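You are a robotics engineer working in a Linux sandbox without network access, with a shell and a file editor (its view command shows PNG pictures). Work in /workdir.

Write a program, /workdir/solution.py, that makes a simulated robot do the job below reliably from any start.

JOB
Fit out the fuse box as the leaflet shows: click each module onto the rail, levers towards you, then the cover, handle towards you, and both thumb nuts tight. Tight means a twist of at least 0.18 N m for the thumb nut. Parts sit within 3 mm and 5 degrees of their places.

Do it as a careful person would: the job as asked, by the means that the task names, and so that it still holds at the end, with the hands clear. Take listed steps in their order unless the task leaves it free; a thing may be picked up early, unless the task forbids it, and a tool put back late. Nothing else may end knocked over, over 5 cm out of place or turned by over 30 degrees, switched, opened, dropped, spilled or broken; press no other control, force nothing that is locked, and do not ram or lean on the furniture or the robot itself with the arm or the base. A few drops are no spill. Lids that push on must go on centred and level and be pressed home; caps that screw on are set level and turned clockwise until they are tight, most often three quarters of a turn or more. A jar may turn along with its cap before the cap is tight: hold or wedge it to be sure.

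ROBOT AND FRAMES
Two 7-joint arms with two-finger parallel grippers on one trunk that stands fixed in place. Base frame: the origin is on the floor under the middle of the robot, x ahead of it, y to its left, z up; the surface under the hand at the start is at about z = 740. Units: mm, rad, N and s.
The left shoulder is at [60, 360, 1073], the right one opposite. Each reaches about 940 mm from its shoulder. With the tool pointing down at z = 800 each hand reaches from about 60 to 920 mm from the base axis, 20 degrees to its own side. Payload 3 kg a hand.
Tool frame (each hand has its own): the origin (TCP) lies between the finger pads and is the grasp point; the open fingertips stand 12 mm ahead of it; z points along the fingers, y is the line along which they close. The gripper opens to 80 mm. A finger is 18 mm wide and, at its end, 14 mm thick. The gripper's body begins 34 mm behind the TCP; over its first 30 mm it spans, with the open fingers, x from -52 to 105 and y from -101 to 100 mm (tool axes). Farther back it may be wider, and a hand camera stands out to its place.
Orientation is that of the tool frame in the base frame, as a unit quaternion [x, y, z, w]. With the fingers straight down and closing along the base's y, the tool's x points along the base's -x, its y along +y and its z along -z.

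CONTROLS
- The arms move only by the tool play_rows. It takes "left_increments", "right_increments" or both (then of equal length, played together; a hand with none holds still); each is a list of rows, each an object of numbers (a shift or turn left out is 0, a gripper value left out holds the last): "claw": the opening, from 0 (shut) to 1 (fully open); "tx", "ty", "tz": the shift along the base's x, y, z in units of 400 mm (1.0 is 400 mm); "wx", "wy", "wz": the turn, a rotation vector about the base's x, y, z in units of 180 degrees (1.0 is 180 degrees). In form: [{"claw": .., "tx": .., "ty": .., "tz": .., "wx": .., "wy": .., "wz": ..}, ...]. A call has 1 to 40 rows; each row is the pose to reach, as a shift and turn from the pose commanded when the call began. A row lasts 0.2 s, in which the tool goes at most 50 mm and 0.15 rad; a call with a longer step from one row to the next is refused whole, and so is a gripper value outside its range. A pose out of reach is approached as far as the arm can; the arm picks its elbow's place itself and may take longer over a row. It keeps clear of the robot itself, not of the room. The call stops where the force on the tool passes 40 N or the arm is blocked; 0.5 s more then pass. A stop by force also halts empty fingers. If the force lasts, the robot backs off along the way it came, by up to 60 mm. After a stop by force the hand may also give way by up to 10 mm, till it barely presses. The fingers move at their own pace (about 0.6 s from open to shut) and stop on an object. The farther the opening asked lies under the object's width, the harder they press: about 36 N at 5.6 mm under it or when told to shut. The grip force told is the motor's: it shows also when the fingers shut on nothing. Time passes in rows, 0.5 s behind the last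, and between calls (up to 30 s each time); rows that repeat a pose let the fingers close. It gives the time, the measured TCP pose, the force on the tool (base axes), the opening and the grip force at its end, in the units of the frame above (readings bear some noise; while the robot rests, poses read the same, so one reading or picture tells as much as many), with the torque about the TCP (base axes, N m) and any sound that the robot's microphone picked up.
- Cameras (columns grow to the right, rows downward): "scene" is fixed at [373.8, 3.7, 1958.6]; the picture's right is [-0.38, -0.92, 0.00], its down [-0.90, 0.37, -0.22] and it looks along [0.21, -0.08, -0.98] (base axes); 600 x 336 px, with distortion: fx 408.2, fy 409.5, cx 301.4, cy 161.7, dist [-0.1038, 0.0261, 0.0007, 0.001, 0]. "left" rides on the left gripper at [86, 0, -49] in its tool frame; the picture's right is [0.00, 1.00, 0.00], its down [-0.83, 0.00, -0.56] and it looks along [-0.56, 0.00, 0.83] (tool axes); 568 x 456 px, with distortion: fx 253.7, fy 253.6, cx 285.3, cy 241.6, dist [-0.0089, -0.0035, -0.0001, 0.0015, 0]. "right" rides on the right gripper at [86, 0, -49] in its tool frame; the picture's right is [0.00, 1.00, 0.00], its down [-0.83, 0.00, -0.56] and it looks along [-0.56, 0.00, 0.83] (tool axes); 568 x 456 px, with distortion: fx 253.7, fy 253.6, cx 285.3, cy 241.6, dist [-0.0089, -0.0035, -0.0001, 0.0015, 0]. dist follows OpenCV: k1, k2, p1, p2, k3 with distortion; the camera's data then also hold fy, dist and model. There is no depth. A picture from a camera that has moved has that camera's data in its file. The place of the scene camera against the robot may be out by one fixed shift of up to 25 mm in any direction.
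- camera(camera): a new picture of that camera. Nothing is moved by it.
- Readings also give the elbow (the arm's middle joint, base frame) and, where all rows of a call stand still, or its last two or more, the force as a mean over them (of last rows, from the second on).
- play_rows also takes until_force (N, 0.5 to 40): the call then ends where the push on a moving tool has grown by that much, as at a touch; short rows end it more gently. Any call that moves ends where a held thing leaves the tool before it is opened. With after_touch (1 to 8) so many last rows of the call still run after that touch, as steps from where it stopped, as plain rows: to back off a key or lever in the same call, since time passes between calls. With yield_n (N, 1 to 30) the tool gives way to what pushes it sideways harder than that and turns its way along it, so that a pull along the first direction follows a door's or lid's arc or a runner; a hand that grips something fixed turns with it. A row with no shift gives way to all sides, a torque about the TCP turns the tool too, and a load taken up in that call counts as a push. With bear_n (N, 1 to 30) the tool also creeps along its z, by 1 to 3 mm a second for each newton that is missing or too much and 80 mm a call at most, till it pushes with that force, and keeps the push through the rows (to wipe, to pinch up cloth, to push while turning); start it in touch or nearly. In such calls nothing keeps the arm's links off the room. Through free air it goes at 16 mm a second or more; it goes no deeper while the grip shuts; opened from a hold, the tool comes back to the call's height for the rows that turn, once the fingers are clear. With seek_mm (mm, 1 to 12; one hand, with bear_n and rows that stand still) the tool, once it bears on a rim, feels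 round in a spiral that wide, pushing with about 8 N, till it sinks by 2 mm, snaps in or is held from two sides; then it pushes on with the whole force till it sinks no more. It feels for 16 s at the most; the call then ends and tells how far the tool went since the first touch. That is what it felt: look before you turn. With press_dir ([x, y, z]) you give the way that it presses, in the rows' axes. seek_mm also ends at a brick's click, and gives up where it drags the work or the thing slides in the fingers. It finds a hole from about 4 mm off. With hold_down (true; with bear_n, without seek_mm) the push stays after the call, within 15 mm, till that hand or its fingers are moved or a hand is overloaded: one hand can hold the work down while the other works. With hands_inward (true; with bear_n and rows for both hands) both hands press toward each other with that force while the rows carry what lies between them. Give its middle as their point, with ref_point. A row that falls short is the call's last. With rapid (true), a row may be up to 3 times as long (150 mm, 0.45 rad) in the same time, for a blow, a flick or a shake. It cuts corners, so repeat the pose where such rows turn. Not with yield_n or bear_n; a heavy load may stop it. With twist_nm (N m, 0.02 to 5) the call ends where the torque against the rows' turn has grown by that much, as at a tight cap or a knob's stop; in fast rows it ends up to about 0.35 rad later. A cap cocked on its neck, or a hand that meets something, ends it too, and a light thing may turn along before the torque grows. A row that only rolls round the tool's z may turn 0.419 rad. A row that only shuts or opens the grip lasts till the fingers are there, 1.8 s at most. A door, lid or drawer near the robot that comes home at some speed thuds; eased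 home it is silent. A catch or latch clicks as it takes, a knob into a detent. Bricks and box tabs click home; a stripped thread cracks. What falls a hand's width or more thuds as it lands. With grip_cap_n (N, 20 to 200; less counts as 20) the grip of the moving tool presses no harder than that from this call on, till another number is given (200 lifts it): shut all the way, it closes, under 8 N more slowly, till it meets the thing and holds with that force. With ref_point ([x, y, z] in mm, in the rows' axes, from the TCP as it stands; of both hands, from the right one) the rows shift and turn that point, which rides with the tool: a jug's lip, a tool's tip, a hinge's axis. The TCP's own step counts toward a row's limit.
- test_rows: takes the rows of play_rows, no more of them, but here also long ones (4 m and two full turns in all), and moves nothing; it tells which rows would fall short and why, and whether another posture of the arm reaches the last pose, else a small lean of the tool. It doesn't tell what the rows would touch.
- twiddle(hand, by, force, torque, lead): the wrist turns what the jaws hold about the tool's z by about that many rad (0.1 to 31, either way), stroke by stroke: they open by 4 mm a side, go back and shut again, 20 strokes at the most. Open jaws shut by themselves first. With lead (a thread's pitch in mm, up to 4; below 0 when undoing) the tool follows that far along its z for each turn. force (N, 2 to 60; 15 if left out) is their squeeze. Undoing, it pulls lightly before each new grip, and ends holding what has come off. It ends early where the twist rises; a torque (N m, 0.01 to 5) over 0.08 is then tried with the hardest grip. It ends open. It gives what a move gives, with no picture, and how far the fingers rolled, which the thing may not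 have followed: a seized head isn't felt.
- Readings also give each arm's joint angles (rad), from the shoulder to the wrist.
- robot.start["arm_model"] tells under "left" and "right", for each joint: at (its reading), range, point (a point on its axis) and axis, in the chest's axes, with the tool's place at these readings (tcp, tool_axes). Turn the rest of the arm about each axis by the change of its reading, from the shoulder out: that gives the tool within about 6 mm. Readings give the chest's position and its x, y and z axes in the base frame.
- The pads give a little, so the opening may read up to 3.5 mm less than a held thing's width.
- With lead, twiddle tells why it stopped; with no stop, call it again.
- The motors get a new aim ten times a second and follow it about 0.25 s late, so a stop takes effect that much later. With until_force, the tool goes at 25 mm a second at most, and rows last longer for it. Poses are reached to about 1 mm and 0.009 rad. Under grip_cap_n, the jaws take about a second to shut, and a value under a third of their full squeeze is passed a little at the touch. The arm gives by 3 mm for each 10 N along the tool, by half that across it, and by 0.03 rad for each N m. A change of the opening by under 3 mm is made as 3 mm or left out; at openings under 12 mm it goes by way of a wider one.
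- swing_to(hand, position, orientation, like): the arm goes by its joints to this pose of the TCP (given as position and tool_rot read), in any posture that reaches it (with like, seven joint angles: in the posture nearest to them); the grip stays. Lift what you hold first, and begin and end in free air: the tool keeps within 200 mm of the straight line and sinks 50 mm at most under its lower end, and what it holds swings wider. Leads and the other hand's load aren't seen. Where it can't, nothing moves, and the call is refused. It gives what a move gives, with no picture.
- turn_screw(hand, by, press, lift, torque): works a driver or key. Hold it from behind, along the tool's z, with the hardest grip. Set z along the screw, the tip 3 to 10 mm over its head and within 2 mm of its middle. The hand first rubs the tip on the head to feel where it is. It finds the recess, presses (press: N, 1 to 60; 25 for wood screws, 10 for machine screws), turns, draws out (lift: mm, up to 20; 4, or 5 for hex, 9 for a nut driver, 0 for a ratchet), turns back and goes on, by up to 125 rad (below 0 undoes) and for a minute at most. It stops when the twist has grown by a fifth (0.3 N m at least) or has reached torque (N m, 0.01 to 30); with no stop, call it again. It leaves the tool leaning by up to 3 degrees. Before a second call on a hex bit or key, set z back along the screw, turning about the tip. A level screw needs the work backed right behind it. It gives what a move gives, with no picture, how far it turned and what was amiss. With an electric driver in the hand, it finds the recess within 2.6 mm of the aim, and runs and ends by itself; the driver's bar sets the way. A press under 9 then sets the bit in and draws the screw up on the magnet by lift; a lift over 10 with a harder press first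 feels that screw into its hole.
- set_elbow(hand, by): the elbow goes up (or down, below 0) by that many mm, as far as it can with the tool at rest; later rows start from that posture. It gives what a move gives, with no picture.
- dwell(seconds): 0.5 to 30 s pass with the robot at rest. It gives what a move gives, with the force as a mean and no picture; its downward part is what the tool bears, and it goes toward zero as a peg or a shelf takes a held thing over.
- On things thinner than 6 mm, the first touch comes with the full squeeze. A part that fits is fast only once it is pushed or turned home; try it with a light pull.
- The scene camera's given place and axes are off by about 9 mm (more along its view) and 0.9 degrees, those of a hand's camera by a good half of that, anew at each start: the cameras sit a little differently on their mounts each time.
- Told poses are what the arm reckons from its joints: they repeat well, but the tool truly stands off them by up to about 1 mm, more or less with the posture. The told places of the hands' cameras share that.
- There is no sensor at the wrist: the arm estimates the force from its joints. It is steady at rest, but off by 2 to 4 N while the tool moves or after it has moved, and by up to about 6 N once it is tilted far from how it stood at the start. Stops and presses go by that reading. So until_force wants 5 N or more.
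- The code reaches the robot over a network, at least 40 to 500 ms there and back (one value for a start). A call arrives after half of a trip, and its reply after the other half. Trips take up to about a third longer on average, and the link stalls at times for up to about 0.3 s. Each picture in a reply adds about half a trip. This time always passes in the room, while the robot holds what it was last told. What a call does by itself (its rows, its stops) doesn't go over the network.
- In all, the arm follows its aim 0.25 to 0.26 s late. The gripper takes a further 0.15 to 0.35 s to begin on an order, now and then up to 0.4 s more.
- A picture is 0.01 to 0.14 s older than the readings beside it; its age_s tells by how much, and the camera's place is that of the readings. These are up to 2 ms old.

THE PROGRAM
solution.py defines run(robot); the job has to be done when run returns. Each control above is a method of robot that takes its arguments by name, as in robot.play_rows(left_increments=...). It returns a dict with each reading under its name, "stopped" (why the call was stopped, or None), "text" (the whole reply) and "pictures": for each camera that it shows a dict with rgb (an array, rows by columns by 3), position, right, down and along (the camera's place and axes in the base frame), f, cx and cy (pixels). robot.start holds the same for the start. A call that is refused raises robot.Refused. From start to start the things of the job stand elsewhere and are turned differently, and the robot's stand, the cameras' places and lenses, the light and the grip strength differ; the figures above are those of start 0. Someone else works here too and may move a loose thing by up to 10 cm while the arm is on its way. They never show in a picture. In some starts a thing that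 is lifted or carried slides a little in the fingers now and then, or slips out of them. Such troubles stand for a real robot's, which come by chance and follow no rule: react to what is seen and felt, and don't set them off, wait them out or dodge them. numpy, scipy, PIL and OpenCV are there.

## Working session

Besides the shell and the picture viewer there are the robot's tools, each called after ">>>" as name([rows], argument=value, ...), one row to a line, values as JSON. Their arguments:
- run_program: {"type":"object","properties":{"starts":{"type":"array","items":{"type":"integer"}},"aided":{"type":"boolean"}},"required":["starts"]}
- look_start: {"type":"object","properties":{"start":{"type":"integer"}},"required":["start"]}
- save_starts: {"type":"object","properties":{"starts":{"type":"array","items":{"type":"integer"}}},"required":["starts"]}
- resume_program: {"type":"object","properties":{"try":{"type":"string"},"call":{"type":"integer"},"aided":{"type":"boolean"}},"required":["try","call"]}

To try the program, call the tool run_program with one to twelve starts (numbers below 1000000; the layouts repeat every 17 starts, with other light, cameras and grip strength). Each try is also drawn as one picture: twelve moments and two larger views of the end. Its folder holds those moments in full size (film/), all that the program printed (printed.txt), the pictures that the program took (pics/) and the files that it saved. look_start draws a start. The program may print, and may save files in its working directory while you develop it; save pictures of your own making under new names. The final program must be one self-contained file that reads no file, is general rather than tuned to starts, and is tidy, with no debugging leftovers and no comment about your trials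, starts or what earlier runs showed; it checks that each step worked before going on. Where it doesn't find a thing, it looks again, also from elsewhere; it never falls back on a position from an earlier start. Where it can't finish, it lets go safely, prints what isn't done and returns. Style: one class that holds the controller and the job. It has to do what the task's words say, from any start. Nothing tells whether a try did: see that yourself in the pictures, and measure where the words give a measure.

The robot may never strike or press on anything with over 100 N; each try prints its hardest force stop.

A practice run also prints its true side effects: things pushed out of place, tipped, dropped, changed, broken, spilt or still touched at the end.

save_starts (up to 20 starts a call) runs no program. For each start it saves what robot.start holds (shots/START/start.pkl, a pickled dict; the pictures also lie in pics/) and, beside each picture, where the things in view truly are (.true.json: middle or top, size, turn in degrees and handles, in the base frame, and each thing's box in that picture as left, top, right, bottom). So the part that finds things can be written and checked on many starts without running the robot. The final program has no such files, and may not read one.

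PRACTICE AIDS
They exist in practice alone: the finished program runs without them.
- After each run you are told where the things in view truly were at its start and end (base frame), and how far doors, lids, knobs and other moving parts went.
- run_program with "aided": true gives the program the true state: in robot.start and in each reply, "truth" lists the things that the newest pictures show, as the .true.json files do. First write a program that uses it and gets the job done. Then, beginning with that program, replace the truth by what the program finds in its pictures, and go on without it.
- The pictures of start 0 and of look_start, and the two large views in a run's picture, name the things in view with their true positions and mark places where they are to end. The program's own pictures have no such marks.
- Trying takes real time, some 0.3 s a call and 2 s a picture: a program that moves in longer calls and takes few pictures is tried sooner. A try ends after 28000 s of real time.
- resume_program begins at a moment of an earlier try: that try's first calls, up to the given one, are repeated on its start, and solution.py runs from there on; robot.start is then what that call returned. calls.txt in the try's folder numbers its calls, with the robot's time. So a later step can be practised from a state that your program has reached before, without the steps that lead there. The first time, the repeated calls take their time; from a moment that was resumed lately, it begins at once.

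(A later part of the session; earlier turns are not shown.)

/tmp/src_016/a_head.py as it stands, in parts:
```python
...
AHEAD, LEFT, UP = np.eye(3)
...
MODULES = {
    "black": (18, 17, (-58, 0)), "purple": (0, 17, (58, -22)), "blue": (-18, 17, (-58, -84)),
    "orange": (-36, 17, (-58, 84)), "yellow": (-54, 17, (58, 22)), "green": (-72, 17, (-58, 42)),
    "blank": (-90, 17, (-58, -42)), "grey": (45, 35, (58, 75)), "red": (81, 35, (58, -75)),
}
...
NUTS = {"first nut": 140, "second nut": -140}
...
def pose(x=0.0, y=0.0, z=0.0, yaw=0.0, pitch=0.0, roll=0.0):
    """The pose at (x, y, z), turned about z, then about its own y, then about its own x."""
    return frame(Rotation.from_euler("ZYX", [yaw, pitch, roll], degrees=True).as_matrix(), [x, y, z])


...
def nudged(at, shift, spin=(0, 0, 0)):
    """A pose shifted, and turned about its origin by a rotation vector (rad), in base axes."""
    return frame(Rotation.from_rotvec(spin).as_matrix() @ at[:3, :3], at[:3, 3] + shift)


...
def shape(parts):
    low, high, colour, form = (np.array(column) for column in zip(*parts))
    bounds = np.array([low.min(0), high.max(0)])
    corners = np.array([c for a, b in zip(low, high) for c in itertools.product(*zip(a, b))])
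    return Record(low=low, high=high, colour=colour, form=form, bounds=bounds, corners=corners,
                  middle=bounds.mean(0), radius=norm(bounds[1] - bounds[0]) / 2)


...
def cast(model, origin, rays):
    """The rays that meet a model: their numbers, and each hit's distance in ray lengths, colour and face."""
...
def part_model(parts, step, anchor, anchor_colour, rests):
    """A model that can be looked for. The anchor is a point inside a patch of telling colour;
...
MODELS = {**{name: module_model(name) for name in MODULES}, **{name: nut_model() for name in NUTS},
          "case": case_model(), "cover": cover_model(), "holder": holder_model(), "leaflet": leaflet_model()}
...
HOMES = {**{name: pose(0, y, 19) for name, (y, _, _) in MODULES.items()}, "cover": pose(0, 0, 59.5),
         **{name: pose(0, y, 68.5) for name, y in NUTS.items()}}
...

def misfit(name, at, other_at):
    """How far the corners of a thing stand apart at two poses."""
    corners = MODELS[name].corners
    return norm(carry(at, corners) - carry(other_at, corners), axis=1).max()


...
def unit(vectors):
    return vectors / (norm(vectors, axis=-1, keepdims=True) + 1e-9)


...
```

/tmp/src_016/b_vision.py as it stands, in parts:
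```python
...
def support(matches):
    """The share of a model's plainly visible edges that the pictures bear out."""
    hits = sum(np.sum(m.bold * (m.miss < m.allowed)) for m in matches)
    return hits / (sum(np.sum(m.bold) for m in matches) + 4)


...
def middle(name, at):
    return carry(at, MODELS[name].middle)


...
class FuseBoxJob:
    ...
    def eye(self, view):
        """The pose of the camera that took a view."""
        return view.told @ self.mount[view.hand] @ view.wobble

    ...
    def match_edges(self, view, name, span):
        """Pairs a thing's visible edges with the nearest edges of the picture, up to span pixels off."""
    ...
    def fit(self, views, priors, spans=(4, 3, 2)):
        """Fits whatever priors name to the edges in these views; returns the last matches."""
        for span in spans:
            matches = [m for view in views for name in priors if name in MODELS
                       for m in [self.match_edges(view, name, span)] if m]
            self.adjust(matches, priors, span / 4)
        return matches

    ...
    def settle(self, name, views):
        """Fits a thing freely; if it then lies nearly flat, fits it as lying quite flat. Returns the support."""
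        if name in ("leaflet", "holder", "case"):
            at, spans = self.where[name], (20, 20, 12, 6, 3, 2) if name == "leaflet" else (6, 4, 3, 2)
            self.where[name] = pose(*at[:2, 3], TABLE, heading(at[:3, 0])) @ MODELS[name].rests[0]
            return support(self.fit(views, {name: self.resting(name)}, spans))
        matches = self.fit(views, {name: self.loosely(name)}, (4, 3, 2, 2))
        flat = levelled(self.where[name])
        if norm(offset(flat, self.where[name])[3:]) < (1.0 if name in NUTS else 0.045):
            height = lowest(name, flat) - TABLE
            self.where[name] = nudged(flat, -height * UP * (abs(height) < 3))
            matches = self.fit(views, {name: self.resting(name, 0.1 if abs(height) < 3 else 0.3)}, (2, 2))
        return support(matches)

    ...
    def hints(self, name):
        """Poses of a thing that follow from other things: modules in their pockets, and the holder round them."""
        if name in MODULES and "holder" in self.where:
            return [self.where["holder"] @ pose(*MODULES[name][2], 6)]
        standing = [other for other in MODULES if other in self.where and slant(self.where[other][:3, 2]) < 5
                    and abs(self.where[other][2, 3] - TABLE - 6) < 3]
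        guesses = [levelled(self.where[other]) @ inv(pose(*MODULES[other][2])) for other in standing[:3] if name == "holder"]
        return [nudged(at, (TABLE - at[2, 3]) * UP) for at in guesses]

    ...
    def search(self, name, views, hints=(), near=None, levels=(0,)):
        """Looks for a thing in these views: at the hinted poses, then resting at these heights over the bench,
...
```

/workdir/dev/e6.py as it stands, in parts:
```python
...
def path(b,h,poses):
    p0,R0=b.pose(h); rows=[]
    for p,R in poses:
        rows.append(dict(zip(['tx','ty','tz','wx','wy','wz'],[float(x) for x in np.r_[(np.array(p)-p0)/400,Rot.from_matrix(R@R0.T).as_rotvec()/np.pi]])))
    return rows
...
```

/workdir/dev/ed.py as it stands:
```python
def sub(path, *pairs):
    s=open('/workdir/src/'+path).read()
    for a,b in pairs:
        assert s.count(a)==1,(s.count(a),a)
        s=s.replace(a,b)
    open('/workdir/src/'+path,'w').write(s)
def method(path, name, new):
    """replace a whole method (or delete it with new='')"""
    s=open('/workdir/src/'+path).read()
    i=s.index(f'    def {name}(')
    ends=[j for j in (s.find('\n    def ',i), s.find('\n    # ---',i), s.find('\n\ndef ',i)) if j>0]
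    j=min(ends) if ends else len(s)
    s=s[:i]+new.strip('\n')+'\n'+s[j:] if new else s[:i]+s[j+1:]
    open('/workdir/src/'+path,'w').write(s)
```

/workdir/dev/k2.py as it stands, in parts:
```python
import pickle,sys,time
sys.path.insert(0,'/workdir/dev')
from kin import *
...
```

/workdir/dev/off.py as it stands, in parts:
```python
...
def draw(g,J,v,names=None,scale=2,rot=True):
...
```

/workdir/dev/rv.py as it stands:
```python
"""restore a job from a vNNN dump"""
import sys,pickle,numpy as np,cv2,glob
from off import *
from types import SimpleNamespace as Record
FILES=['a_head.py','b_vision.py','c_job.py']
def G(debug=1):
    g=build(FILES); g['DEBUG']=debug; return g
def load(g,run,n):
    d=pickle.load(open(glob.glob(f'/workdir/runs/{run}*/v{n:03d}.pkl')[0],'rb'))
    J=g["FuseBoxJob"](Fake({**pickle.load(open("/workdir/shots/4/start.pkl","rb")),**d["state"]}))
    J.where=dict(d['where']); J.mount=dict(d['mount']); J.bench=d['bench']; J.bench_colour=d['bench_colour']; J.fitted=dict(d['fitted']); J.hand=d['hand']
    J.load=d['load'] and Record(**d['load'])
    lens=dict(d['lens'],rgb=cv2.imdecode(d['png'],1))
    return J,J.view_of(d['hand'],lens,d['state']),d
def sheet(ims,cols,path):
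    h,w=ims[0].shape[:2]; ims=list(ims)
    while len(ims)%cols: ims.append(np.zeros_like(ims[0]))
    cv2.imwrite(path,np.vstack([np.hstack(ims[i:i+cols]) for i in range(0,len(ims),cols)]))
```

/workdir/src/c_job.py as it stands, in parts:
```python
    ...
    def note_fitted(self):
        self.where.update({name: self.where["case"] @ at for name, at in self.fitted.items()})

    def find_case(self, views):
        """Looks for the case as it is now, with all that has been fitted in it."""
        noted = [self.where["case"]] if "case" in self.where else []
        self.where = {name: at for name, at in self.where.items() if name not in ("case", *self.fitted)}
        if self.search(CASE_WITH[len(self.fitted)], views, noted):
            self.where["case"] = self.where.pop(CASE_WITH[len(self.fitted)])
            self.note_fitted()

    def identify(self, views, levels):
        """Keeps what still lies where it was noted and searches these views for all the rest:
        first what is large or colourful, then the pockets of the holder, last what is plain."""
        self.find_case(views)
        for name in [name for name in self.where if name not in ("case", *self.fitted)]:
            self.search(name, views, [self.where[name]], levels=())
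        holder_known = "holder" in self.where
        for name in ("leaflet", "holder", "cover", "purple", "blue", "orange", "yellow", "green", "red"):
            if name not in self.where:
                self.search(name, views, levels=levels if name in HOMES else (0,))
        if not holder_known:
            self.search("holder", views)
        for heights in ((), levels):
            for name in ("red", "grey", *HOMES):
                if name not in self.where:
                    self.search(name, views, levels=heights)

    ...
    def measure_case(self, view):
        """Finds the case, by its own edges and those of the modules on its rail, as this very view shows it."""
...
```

```bash
cd /workdir; cat > /tmp/e2.py <<'E'
import sys; sys.path.insert(0,'/workdir/dev')
from ed import *
sub('a_head.py',
('''    return Record(low=low, high=high, colour=colour, form=form, bounds=bounds, corners=corners,
''','''    return Record(parts=parts, low=low, high=high, colour=colour, form=form, bounds=bounds, corners=corners,
'''),
('''def misfit(name, at, other_at):''','''def assembly_model(names):
    """The case with these parts in their places. Only what shows from above counts as its skin."""
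    parts = [(low + HOMES[name][:3, 3], high + HOMES[name][:3, 3], *rest)
             for name in names for low, high, *rest in MODELS[name].parts]
    model = part_model(MODELS["case"].parts + parts, 16, (0, 81, 85 if "red" in names else 25), "red", [pose()])
    points, normals, _ = model.skin
    which, far, _, _ = cast(model, 3000 * UP, points + 9 * unit(normals) - 3000 * UP)
    model.skin = [np.delete(column, which[far < 1], 0) for column in model.skin]
    return model


def misfit(name, at, other_at):'''))
sub('b_vision.py',('''        if name in ("leaflet", "holder", "case"):''','''        if name not in HOMES:'''),
('''        standing = [other for other in MODULES''','''        if name in NUTS and "cover" in self.fitted:
            return [self.where["cover"] @ pose(0, NUTS[name], 12)]
        standing = [other for other in MODULES'''))
sub('c_job.py',('''        if self.search(CASE_WITH[len(self.fitted)], views, noted):
            self.where["case"] = self.where.pop(CASE_WITH[len(self.fitted)])
''','''        MODELS["assembly"] = assembly_model(self.fitted) if self.fitted else MODELS["case"]
        if self.search("assembly", views, noted):
            self.where["case"] = self.where.pop("assembly")
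'''))
E
python3 /tmp/e2.py; cd dev; export OMP_NUM_THREADS=1 OPENBLAS_NUM_THREADS=1; cat > fc.py <<'E'
from rv import *
import re
g=G(1); globals().update({k:v for k,v in g.items() if not k.startswith('__') and k!='load'})
def surveys(run):
    L=open(glob.glob(f'/workdir/runs/{run}*/printed.txt')[0]).read().split('\n'); out=[]; cur=[]
    for l in L:
        m=re.match(r'\s+\[v(\d+)\]',l)
        if m: cur.append(int(m[1]))
        elif not l.startswith('      >'):
            if len(cur)>=14: out.append(cur[-14:])
            cur=[]
    return out
rng=np.random.default_rng(0)
for run in sys.argv[1:]:
  seen=set()
  for ns in surveys(run)[1:]:
    Js=[load(g,run,n) for n in ns]; J=Js[-1][0]; views=[x[1] for x in Js]
    key=(len(J.fitted),'case' in J.where)
    if key in seen: continue
    seen.add(key)
    if 'case' not in J.where: J.where['case']=pose(675,-170,740)
    W=dict(J.where)
    for moved in (0,1):
        J.where=dict(W)
        if moved: J.where['case']=nudged(W['case'],np.r_[rng.uniform(-70,70,2),0],[0,0,.1])
        print(run,ns[0],len(J.fitted),'moved',moved,W['case'][:3,3]); t=time.time(); J.find_case(views); print('      t',round(time.time()-t,1),'case' in J.where,flush=True)
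E
python3 fc.py 016_start100 016_start90 016_start97 016_start89
```

```text
016_start100 69 7 moved 0 [ 674.83 -170.49  739.68]
    found assembly 0.89 0.57 [ 674.9 -170.5  740. ] [-0. -0.  1.] 0 of 1
      t 2.3 True
016_start100 69 7 moved 1 [ 674.83 -170.49  739.68]
    found assembly 0.9 0.57 [ 674.9 -170.5  740. ] [-0. -0.  1.] 0 of 3
      t 4.7 True
016_start100 160 11 moved 0 [ 673.98 -170.08  739.95]
    found assembly 0.83 0.72 [ 673.2 -170.6  740.2] [-0.  0.  1.] 0 of 1
      t 3.3 True
016_start100 160 11 moved 1 [ 673.98 -170.08  739.95]
    found assembly 0.83 0.72 [ 673.2 -170.6  740.2] [-0.  0.  1.] 0 of 3
      t 7.4 True
016_start100 204 11 moved 0 [ 675. -170.  740.]
    found assembly 0.9 0.76 [ 682.6 -185.9  740.1] [ 0. -0.  1.] 4 of 3
      t 8.3 True
016_start100 204 11 moved 1 [ 675. -170.  740.]
    found assembly 0.9 0.76 [ 682.6 -186.   740.1] [ 0. -0.  1.] 4 of 3
      t 8.3 True
016_start90 72 8 moved 0 [ 674.44 -170.73  739.8 ]
    found assembly 0.82 0.42 [ 674.3 -170.3  740. ] [-0.  0.  1.] 0 of 1
      t 2.4 True
016_start90 72 8 moved 1 [ 674.44 -170.73  739.8 ]
    found assembly 0.85 0.42 [ 674.3 -170.3  740. ] [-0.  0.  1.] 0 of 3
      t 5.4 True
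016_start97 87 8 moved 0 [ 710.01 -204.41  739.23]
    found assembly 0.85 0.43 [ 710.2 -204.2  739.9] [-0.  0.  1.] 0 of 1
      t 2.5 True
016_start97 87 8 moved 1 [ 710.01 -204.41  739.23]
    found assembly 0.82 0.46 [ 710.1 -204.2  740. ] [-0.  0.  1.] 0 of 3
      t 4.6 True
016_start89 44 4 moved 0 [780.99   6.85 739.64]
    found assembly 0.83 0.68 [781.2   6.8 740. ] [-0.  0.  1.] 0 of 1
      t 1.7 True
016_start89 44 4 moved 1 [780.99   6.85 739.64]
    found assembly 0.83 0.68 [781.2   6.8 740. ] [-0. -0.  1.] 0 of 3
      t 2.8 True
```

```bash
cd /workdir; cat > /tmp/e3.py <<'E'
import sys; sys.path.insert(0,'/workdir/dev')
from ed import *
method('c_job.py','find_case','''
    def find_case(self, views):
        """Looks for the case as it is now, with all that has been fitted in it; returns whether it is there."""
        noted = [self.where["case"]] if "case" in self.where else []
        self.where = {name: at for name, at in self.where.items() if name not in ("case", *self.fitted)}
        MODELS["assembly"] = assembly_model(self.fitted) if self.fitted else MODELS["case"]
        if not self.search("assembly", views, noted):
            return False
        self.where["case"] = self.where.pop("assembly")
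        self.note_fitted()
        return True
''')
sub('c_job.py',('''        self.find_case(views)
''','''        if not self.find_case(views):
            return
'''))
E
python3 /tmp/e3.py; cd dev; export OMP_NUM_THREADS=1 OPENBLAS_NUM_THREADS=1; cat > mc.py <<'E'
from rv import *
import re,io,contextlib
g=G(1); globals().update({k:v for k,v in g.items() if not k.startswith('__') and k!='load'})
rng=np.random.default_rng(0); good=[]; bad=[]
for run in ('016_start100','016_start90','016_start97','016_start89','014_start69'):
    L=open(glob.glob(f'/workdir/runs/{run}*/printed.txt')[0]).read().split('\n'); n=None; ns=[]
    for l in L:
        m=re.match(r'\s+\[v(\d+)\]',l)
        if m: n=int(m[1])
        m=re.match(r'\s+case ([\d.]+) (\d+)',l)
        if m: good.append(float(m[1])); ns.append(n)
    for n in ns[::2]:
        J,v,d=load(g,run,n); W=dict(J.where)
        for r in (5,10,30,70):
            a=rng.uniform(0,7); J.where=dict(W); J.where['case']=nudged(W['case'],[r*np.cos(a),r*np.sin(a),0]); J.note_fitted()
            s=io.StringIO()
            with contextlib.redirect_stdout(s):
                try: J.measure_case(v)
                except Setback: pass
            bad.append((r,float(s.getvalue().split()[1]),norm((J.where['case']-W['case'])[:2,3])))
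print(len(good),np.percentile(good,[0,1,5,25,50])); bad=np.array(bad)
for r in (5,10,30,70):
    b=bad[(bad[:,0]==r)&(bad[:,2]>2)]; print(r,len(b),np.percentile(b[:,1],[25,50,75,90,99]))
E
python3 mc.py
```

```text
131 [0.49 0.52 0.56 0.74 0.83]
5 67 [0.39 0.47 0.54 0.69 0.77]
10 67 [0.26 0.33 0.39 0.45 0.61]
30 67 [0.17 0.27 0.34 0.42 0.66]
70 67 [0.14 0.17 0.25 0.33 0.49]
```

```bash
cd /workdir; python3 - <<'E'
import re,glob,numpy as np
for f in sorted(glob.glob('runs/01[3-6]*/printed.txt')):
    ph='m'; d={}
    for l in open(f):
        if l.startswith('=='): ph='nut' if 'nut' in l else 'cover' if 'cover' in l else 'm'
        m=re.match(r'\s+case ([\d.]+) (\d+)',l)
        if m: d.setdefault(ph,[]).append(float(m[1]))
        m=re.match(r'\s+seated [a-z ]+ ([\d.]+)',l)
        if m: d.setdefault('seat',[]).append(float(m[1]))
        m=re.match(r'\s+grip [a-z ]+ ([\d.]+)',l)
        if m: d.setdefault('grip',[]).append(float(m[1]))
        m=re.match(r'\s+still ([\d.]+)',l)
        if m: d.setdefault('still',[]).append(float(m[1]))
    print(f[5:17],{k:sorted(v)[:3] for k,v in d.items()})
E
```

```text
013_start51/ {'grip': [0.43, 0.58, 0.59], 'still': [0.59, 0.79, 0.85], 'seat': [0.7, 0.78, 0.79]}
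013_start52/ {'grip': [0.89, 0.89]}
013_start61/ {'grip': [0.64, 0.68, 0.82], 'still': [0.5, 0.64, 0.77], 'seat': [0.71, 0.74, 0.75]}
013_start66/ {'grip': [0.65, 0.7, 0.77], 'still': [0.48, 0.5, 0.83], 'seat': [0.35, 0.52, 0.75]}
014_start69/ {'grip': [0.72, 0.77, 0.81], 'm': [0.73, 0.74, 0.75], 'still': [0.48, 0.75, 0.76], 'seat': [0.65, 0.76, 0.77], 'cover': [0.75, 0.77], 'nut': [0.6, 0.7, 0.85]}
014_start73/ {'grip': [0.85, 0.86, 0.88], 'm': [0.82, 0.82, 0.82], 'still': [0.88, 0.88, 0.89], 'seat': [0.9, 0.93, 0.95]}
014_start80/ {'grip': [0.73, 0.74, 0.75], 'm': [0.77, 0.78, 0.79], 'still': [0.64, 0.74, 0.83], 'seat': [0.76, 0.79, 0.83], 'cover': [0.78, 0.89], 'nut': [0.45, 0.75, 0.89]}
014_start83/ {'grip': [0.83, 0.84, 0.85], 'm': [0.79, 0.79, 0.81], 'still': [0.65, 0.72, 0.8], 'seat': [0.56, 0.78, 0.78]}
015_start0/p {}
016_start100 {'grip': [0.65, 0.84, 0.85], 'm': [0.74, 0.77, 0.77], 'still': [0.32, 0.77, 0.83], 'seat': [0.78, 0.79, 0.89], 'cover': [0.7, 0.85], 'nut': [0.51, 0.55, 0.56]}
016_start89/ {'grip': [0.85, 0.86, 0.87], 'm': [0.77, 0.81, 0.82], 'still': [0.78, 0.87, 0.91], 'seat': [0.78, 0.86, 0.87]}
016_start90/ {'grip': [0.75, 0.86, 0.86], 'm': [0.66, 0.73, 0.73], 'still': [0.5, 0.54, 0.84], 'seat': [0.49, 0.82, 0.83], 'cover': [0.74, 0.84], 'nut': [0.54, 0.57, 0.61]}
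016_start97/ {'grip': [0.63, 0.76, 0.8], 'm': [0.65, 0.68, 0.71], 'still': [0.24, 0.33, 0.36], 'seat': [0.62, 0.83, 0.84], 'cover': [0.84, 0.85], 'nut': [0.49, 0.54, 0.57]}
```

```bash
cd /workdir; grep -n -B3 "seated [a-z ]* 0\.[3-6]" runs/01[3-6]*/printed.txt | grep -v "      >" | cut -c1-200; grep -h "seated" runs/01[4-6]*/printed.txt | awk '{print}' | python3 -c "
import sys,re,numpy as np
A=[]
for l in sys.stdin:
    v=np.array(re.search(r'\[(.*)\]',l)[1].split(),float); A.append((np.linalg.norm(v[:3]),l.strip()))
for a in sorted(A)[-8:]: print(a)
"; grep -n -A6 "still 0\.[23]" runs/016_start97/printed.txt | cut -c1-170 | head -60
```

```text
runs/013_start66/printed.txt-512-  [v078] right [ 679.5 -261.8  885.6] t 655.3 cpu 75
runs/013_start66/printed.txt-513-    case 0.91 [ 674.58 -169.09  740.  ] -0.04
runs/013_start66/printed.txt:514:    seated blank 0.35 [ 2.42  0.65  0.26 -0.26  0.57 -0.48]
--
runs/013_start66/printed.txt-598-  [v098] right [ 673.9 -260.6  873.1] t 775.2 cpu 88
runs/013_start66/printed.txt-599-    case 0.88 [ 674.51 -169.62  739.02] -0.05
runs/013_start66/printed.txt:600:    seated blank 0.52 [ 0.    0.17 -0.02  0.61  0.09  0.06]
--
runs/014_start69/printed.txt-365-  [v052] right [711.  -83.8 870.9] t 425.1 cpu 52
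runs/014_start69/printed.txt-366-    case 0.79 487 [710.19   8.11 739.58] -0.02
runs/014_start69/printed.txt:367:    seated blank 0.65 [ 0.26  0.27 -0.05  0.67  0.06  0.04]
--
runs/014_start83/printed.txt-444-  [v061] right [ 674.1 -260.8  874.1] t 453.0 cpu 64
runs/014_start83/printed.txt-445-    case 0.86 571 [ 674.34 -169.19  740.14] -0.1
runs/014_start83/printed.txt:446:    seated blank 0.56 [ 0.17  0.45  0.86  0.08  0.15 -0.06]
--
runs/016_start90/printed.txt-458-  [v060] right [ 674.6 -263.9  871.9] t 510.0 cpu 65
runs/016_start90/printed.txt-459-    case 0.84 532 [ 674.46 -170.36  739.55] -0.08
runs/016_start90/printed.txt:460:    seated blank 0.49 [0.24 0.41 0.13 0.97 0.04 0.23]
--
runs/016_start97/printed.txt-544-  [v071] right [ 710.4 -298.1  872.1] t 642.7 cpu 69
runs/016_start97/printed.txt-545-    case 0.89 551 [ 709.65 -204.45  739.27] 0.06
runs/016_start97/printed.txt:546:    seated blank 0.62 [ 0.04  0.31  0.2   0.63 -0.11  0.02]
(np.float64(0.9027735042633894), 'seated yellow 0.95 [ 0.26  0.43  0.75  1.21 -0.15  0.22]')
(np.float64(0.9176600677810929), 'seated cover 0.83 [ 0.86 -0.32  0.01 -0.23  0.39 -0.06]')
(np.float64(0.9213576938409967), 'seated cover 0.84 [ 0.5  -0.65  0.42  0.11  0.44  0.19]')
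(np.float64(0.966902270139025), 'seated yellow 0.96 [ 0.63  0.72  0.14  0.69 -0.24  0.14]')
(np.float64(0.985393322486001), 'seated blank 0.56 [ 0.17  0.45  0.86  0.08  0.15 -0.06]')
(np.float64(1.024792661956554), 'seated blue 0.86 [ 0.45  0.91  0.14  0.57 -0.2   0.38]')
(np.float64(1.0839280418920807), 'seated orange 0.78 [ 0.07  1.08 -0.06 -0.47 -0.03  0.17]')
(np.float64(1.098271369015873), 'seated second nut 0.94 [-0.78 -0.77  0.07 -0.02 -0.06  0.  ]')
160:    still 0.24
161-      > r [ 710.  -211.1  846.5] miss [-0.4  0.   0.1  0.   0.   0. ] F [ 0.4 -0.1 -2. ] w 44.5 
162-      > r [ 710.1 -211.8  910.3] miss [ 0.2 -0.5 -0.1  0.2  0.1  0.3] F [-0.3 -1.2 -1.8] w 44.5 
163-  [v027] right [ 710.3 -212.3  910.2] t 203.4 cpu 39
164-    grip purple 0.89 [3, 2, 69, 70, 68, 68, 53, 67, 72, 30, 32, 16] [ 1.7   0.07  6.89 -0.09  1.64  0.02]
165-    case 0.88 342 [ 710.05 -204.26  739.92] -0.0
166-      > r [ 710.4 -211.9  917.4] miss [ 0.8  0.9  0.3 -0.1  0.1  0.2] F [ 0.5 -1.3 -1.8] w 44.5 
--
367:    still 0.33
368-      > r [ 710.1 -265.2  845.9] miss [0.1 0.2 0.5 0.  0.  0. ] F [-0.6 -1.3 -0.7] w 44.5 
369-      > r [ 710.5 -265.1  910.7] miss [-0.1  0.3 -0.5  0.1  0.4 -0. ] F [-1.1 -0.1 -0.6] w 44.5 
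370-  [v051] right [ 710.4 -264.8  910.2] t 439.0 cpu 56
371-    grip yellow 0.81 [16, 12, 59, 58, 57, 57, 57, 41, 60, 47, 10, 50] [ 1.13  0.03  2.78 -0.06  1.38  0.03]
372-    case 0.92 316 [ 710.05 -203.93  739.18] -0.0
373-      > r [ 710.4 -265.2  836.9] miss [ 0.5  0.   0.5 -0.1  0.1 -0. ] F [ 1.2 -0.9 -0.6] w 44.5 {'until_force': 8}
--
450:    still 0.36
451-      > r [ 710.4 -283.3  847.3] miss [ 0.1  0.1 -0.1 -0.   0.2  0. ] F [-0.1 -1.  -1.1] w 44.5 
452-      > r [ 710.3 -283.   911. ] miss [-0.2 -0.2 -0.1 -0.3 -0.  -0. ] F [-0.2 -2.  -1.1] w 44.5 
453-  [v061] right [ 710.1 -283.2  910.9] t 536.0 cpu 63
454-    grip green 0.86 [13, 20, 50, 38, 56, 41, 56, 40, 29, 18, 28, 16] [ 0.68 -0.03  2.58 -0.02  0.81 -0.07]
455-    case 0.93 261 [ 710.3  -204.26  739.89] -0.01
456-      > r [ 710.6 -283.5  837.7] miss [ 0.1  0.8 -0.  -0.2 -0.1  0.1] F [ 0.3  0.7 -0.8] w 44.5 {'until_force': 8}
```

```bash
cd /workdir/dev; export OMP_NUM_THREADS=1 OPENBLAS_NUM_THREADS=1; sed -n 500,522p ../runs/013_start66/printed.txt | cut -c1-200; cat > sb.py <<'E'
from rv import *
g=G(0); globals().update({k:v for k,v in g.items() if not k.startswith('__') and k!='load'})
ims=[]
for run,n in (('016_start90',60),('013_start66',78),('014_start83',61),('016_start97',71)):
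    J,v,d=load(g,run,n); J.measure_case(v); J.where['blank']=J.where['case']@HOMES['blank']
    m=J.match_edges(v,'blank',2); print(run,support([m]),m.bold.sum(),len(m.bold),np.mean(m.miss<m.allowed))
    im=draw(g,J,v,['blank'],2); ims.append(im[150:750,250:900])
sheet(ims,2,'/tmp/a.png')
E
python3 sb.py
```

```text
      > r [ 674.2 -261.6  824.5] miss [-0.1 -0.1  2.1  0.2  0.3  0.1] F [ 0.  -0.9  6.5] w 44.3 
      > r [ 674.2 -261.6  823.6] miss [ 0.   0.2  2.1 -0.1 -0.1  0.1] F [-2.1 -1.6 10.2] w 44.3 
      > r [ 674.2 -261.6  822.7] miss [ 0.7  0.3  2.4 -0.   0.   0.1] F [-2.8 -2.3 14.1] w 44.3 
      > r [ 674.2 -261.6  822.1] miss [ 0.5  0.2  2.  -0.  -0.3  0.1] F [-2.4 -2.2 19.4] w 44.3 
      > r [ 674.2 -261.6  821.1] miss [ 0.6  0.   2.2  0.  -0.4  0.1] F [-2.4 -0.7 22.5] w 44.3 
      > r [ 674.2 -261.6  820.3] miss [ 0.8 -0.3  2.2  0.2  0.1  0.1] F [-3.  -2.2 27.3] w 44.3 
      > r [ 674.2 -261.6  819.5] miss [ 1.1 -0.1  2.6  0.1  0.4 -0. ] F [-1.4 -0.6 22. ] w 44.3 
      > r [ 674.2 -261.6  819.1] miss [ 0.6 -0.2  0.6  0.1  0.2  0.1] F [-2.9 -0.4  8.4] w 44.5  heard: snap
    pressed -0.03 True
      > r [ 679.  -261.7  835.9] miss [-0.2 -0.4 -3.3 -0.3 -0.1 -0.2] F [ 0.5 -0.7  1.1] w 44.5  heard: pop
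      > r [ 678.8 -262.1  832.6] miss [-0.2  0.   0.   0.2  0.  -0.2] F [ 0.6 -0.5  1.8] w 57.4 
      > r [ 678.9 -262.1  885.6] miss [ 0.6  0.3  0.  -0.2 -0.   0. ] F [ 0.  -0.2  0.7] w 57.4 
  [v078] right [ 679.5 -261.8  885.6] t 655.3 cpu 75
    case 0.91 [ 674.58 -169.09  740.  ] -0.04
    seated blank 0.35 [ 2.42  0.65  0.26 -0.26  0.57 -0.48]
Setback: the blank doesn't sit in its place.
      > r [ 679.7 -261.7  925.6] miss [-0.9  0.1 -0.4  0.2  0.  -0. ] F [ 0.1 -0.2  1.1] w 57.4 
      > r [ 480. -520. 1000.] miss [ 0.4 -0.3  0.7 -0.1  0.1  0.2] F [ 1.4 -1.   2. ] w 79.6 
  [v079] right [ 480.4 -520.3 1000.7] t 661.9 cpu 75
      > r [ 730. -500. 1000.] miss [-0.1  0.6 -0.4  0.1 -0.1  0.1] F [ 0.3 -1.4  2.3] w 79.6 
  [v080] right [ 729.9 -499.4  999.6] t 665.0 cpu 75
      > r [ 720. -200. 1000.] miss [-0.2 -0.1 -0.3 -0.2 -0.2  0. ] F [0.5 0.8 1.6] w 79.6 
  [v081] right [ 719.8 -200.1  999.7] t 668.3 cpu 75
016_start90 0.6818181818181818 18 93 0.9032258064516129
013_start66 0.3333333333333333 14 90 0.3333333333333333
014_start83 0.8260869565217391 19 93 0.7956989247311828
016_start97 0.6666666666666666 20 94 0.925531914893617
```

View /tmp/a.png

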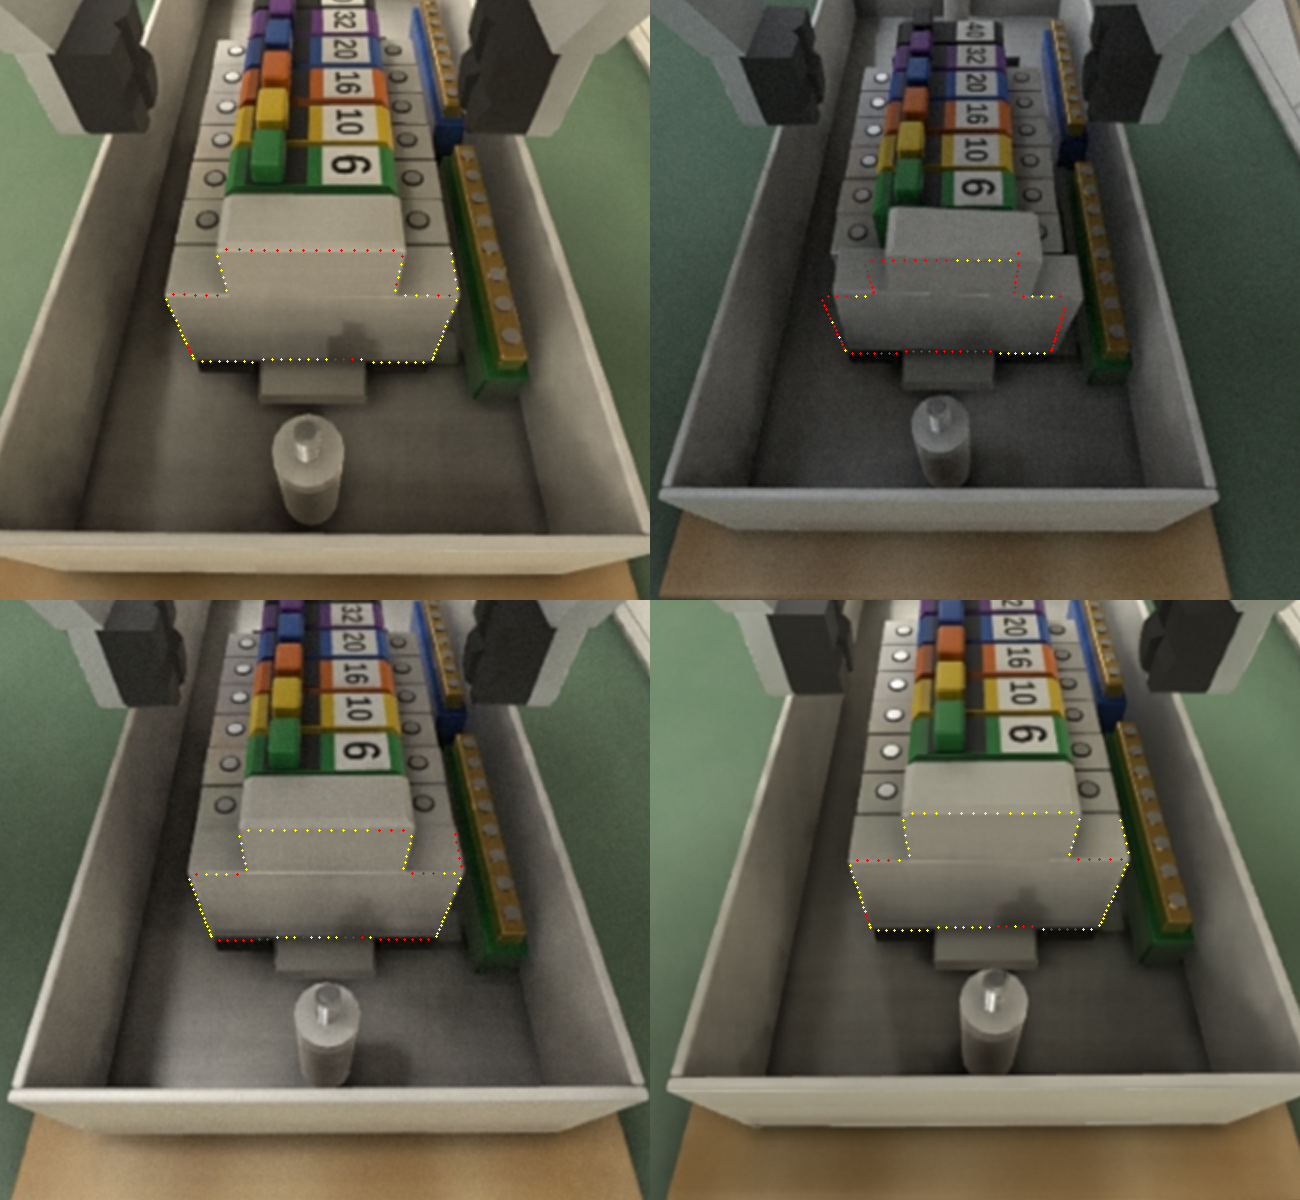

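```bash
cd /workdir/dev; export OMP_NUM_THREADS=1 OPENBLAS_NUM_THREADS=1; cat > sb2.py <<'E'
from rv import *
import re
g=G(0); globals().update({k:v for k,v in g.items() if not k.startswith('__') and k!='load'})
R={}
for run in ('016_start100','016_start90','016_start97','016_start89','014_start69','014_start80','014_start83','013_start66','013_start61'):
    n=None
    for l in open(glob.glob(f'/workdir/runs/{run}*/printed.txt')[0]):
        m=re.match(r'\s+\[v(\d+)\]',l)
        if m: n=int(m[1])
        m=re.match(r'\s+seated ([a-z ]+) ([\d.]+)',l)
        if m:
            name=m[1]; J,v,d=load(g,run,n); J.measure_case(v); true=J.where['case']@HOMES[name]
            for tag,sh in (('ok',(0,0,0)),('x5',(5,0,0)),('y5',(0,5,0)),('z5',(0,0,-5))):
                J.where[name]=home=true@pose(*sh)
                ms=J.fit([v],{name:(home,np.eye(3),[1,1,.5,.01,.01,.01])},(6,4,3,2))
                k='blank' if name=='blank' else 'nut' if 'nut' in name else 'cover' if name=='cover' else 'mod'
                R.setdefault((k,tag),[]).append((support(ms),np.mean(ms[0].miss<ms[0].allowed) if ms else 0,norm(middle(name,J.where[name])-middle(name,home))))
for k in sorted(R):
    a=np.array(R[k]); print(k,len(a),'bold',np.percentile(a[:,0],[0,10,50,100]),'all',np.percentile(a[:,1],[0,10,50,100]),'off',np.percentile(a[:,2],[0,10,50,100]),'pass old',np.mean((a[:,0]>.45)&(a[:,2]<2.8)).round(2),'new',np.mean((a[:,:2].max(1)>.55)&(a[:,2]<2.5)).round(2))
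E
python3 sb2.py
```

```text
('blank', 'ok') 9 bold [0.44 0.48 0.62 0.79] all [0.63 0.8  0.91 0.96] off [0.21 0.21 0.33 2.86] pass old 0.89 new 0.89
('blank', 'x5') 9 bold [0.29 0.32 0.4  0.56] all [0.46 0.5  0.56 0.64] off [0.13 0.21 0.96 1.74] pass old 0.33 new 0.56
('blank', 'y5') 9 bold [0.5  0.51 0.76 0.89] all [0.56 0.76 0.82 0.88] off [4.29 4.36 4.51 4.96] pass old 0.0 new 0.0
('blank', 'z5') 9 bold [0.   0.   0.11 0.38] all [0.38 0.41 0.62 0.67] off [0.31 0.63 2.95 3.4 ] pass old 0.0 new 0.11
('cover', 'ok') 6 bold [0.76 0.8  0.83 0.89] all [0.78 0.81 0.84 0.9 ] off [0.26 0.33 0.63 1.01] pass old 1.0 new 1.0
('cover', 'x5') 6 bold [0.46 0.46 0.61 0.8 ] all [0.46 0.47 0.62 0.81] off [2.15 2.28 3.86 4.44] pass old 0.33 new 0.17
('cover', 'y5') 6 bold [0.71 0.76 0.84 0.88] all [0.71 0.77 0.84 0.89] off [0.16 0.53 1.14 2.15] pass old 1.0 new 1.0
('cover', 'z5') 6 bold [0.49 0.52 0.56 0.61] all [0.51 0.54 0.58 0.62] off [1.13 1.18 1.45 2.29] pass old 1.0 new 0.83
('mod', 'ok') 66 bold [0.76 0.78 0.92 0.97] all [0.8  0.84 0.93 1.  ] off [0.16 0.23 0.44 1.39] pass old 1.0 new 1.0
('mod', 'x5') 66 bold [0.38 0.48 0.65 0.74] all [0.41 0.52 0.66 0.75] off [0.23 0.38 0.76 1.61] pass old 0.92 new 0.86
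('mod', 'y5') 66 bold [0.38 0.53 0.75 0.97] all [0.4  0.58 0.76 0.95] off [0.09 0.38 4.05 4.81] pass old 0.39 new 0.36
('mod', 'z5') 66 bold [0.34 0.41 0.66 0.9 ] all [0.39 0.43 0.7  0.86] off [0.19 0.42 2.   3.42] pass old 0.44 new 0.27
('nut', 'ok') 10 bold [0.93 0.94 0.94 0.94] all [0.79 0.85 0.9  0.97] off [0.05 0.14 0.56 1.1 ] pass old 1.0 new 1.0
('nut', 'x5') 10 bold [0.22 0.31 0.65 0.94] all [0.24 0.31 0.62 0.95] off [0.51 0.82 3.23 4.82] pass old 0.0 new 0.0
('nut', 'y5') 10 bold [0.2  0.27 0.75 0.94] all [0.2  0.24 0.68 0.93] off [0.4  0.75 4.19 5.23] pass old 0.0 new 0.0
('nut', 'z5') 10 bold [0.15 0.21 0.53 0.94] all [0.19 0.21 0.58 0.88] off [0.34 0.44 2.24 3.07] pass old 0.3 new 0.1
```

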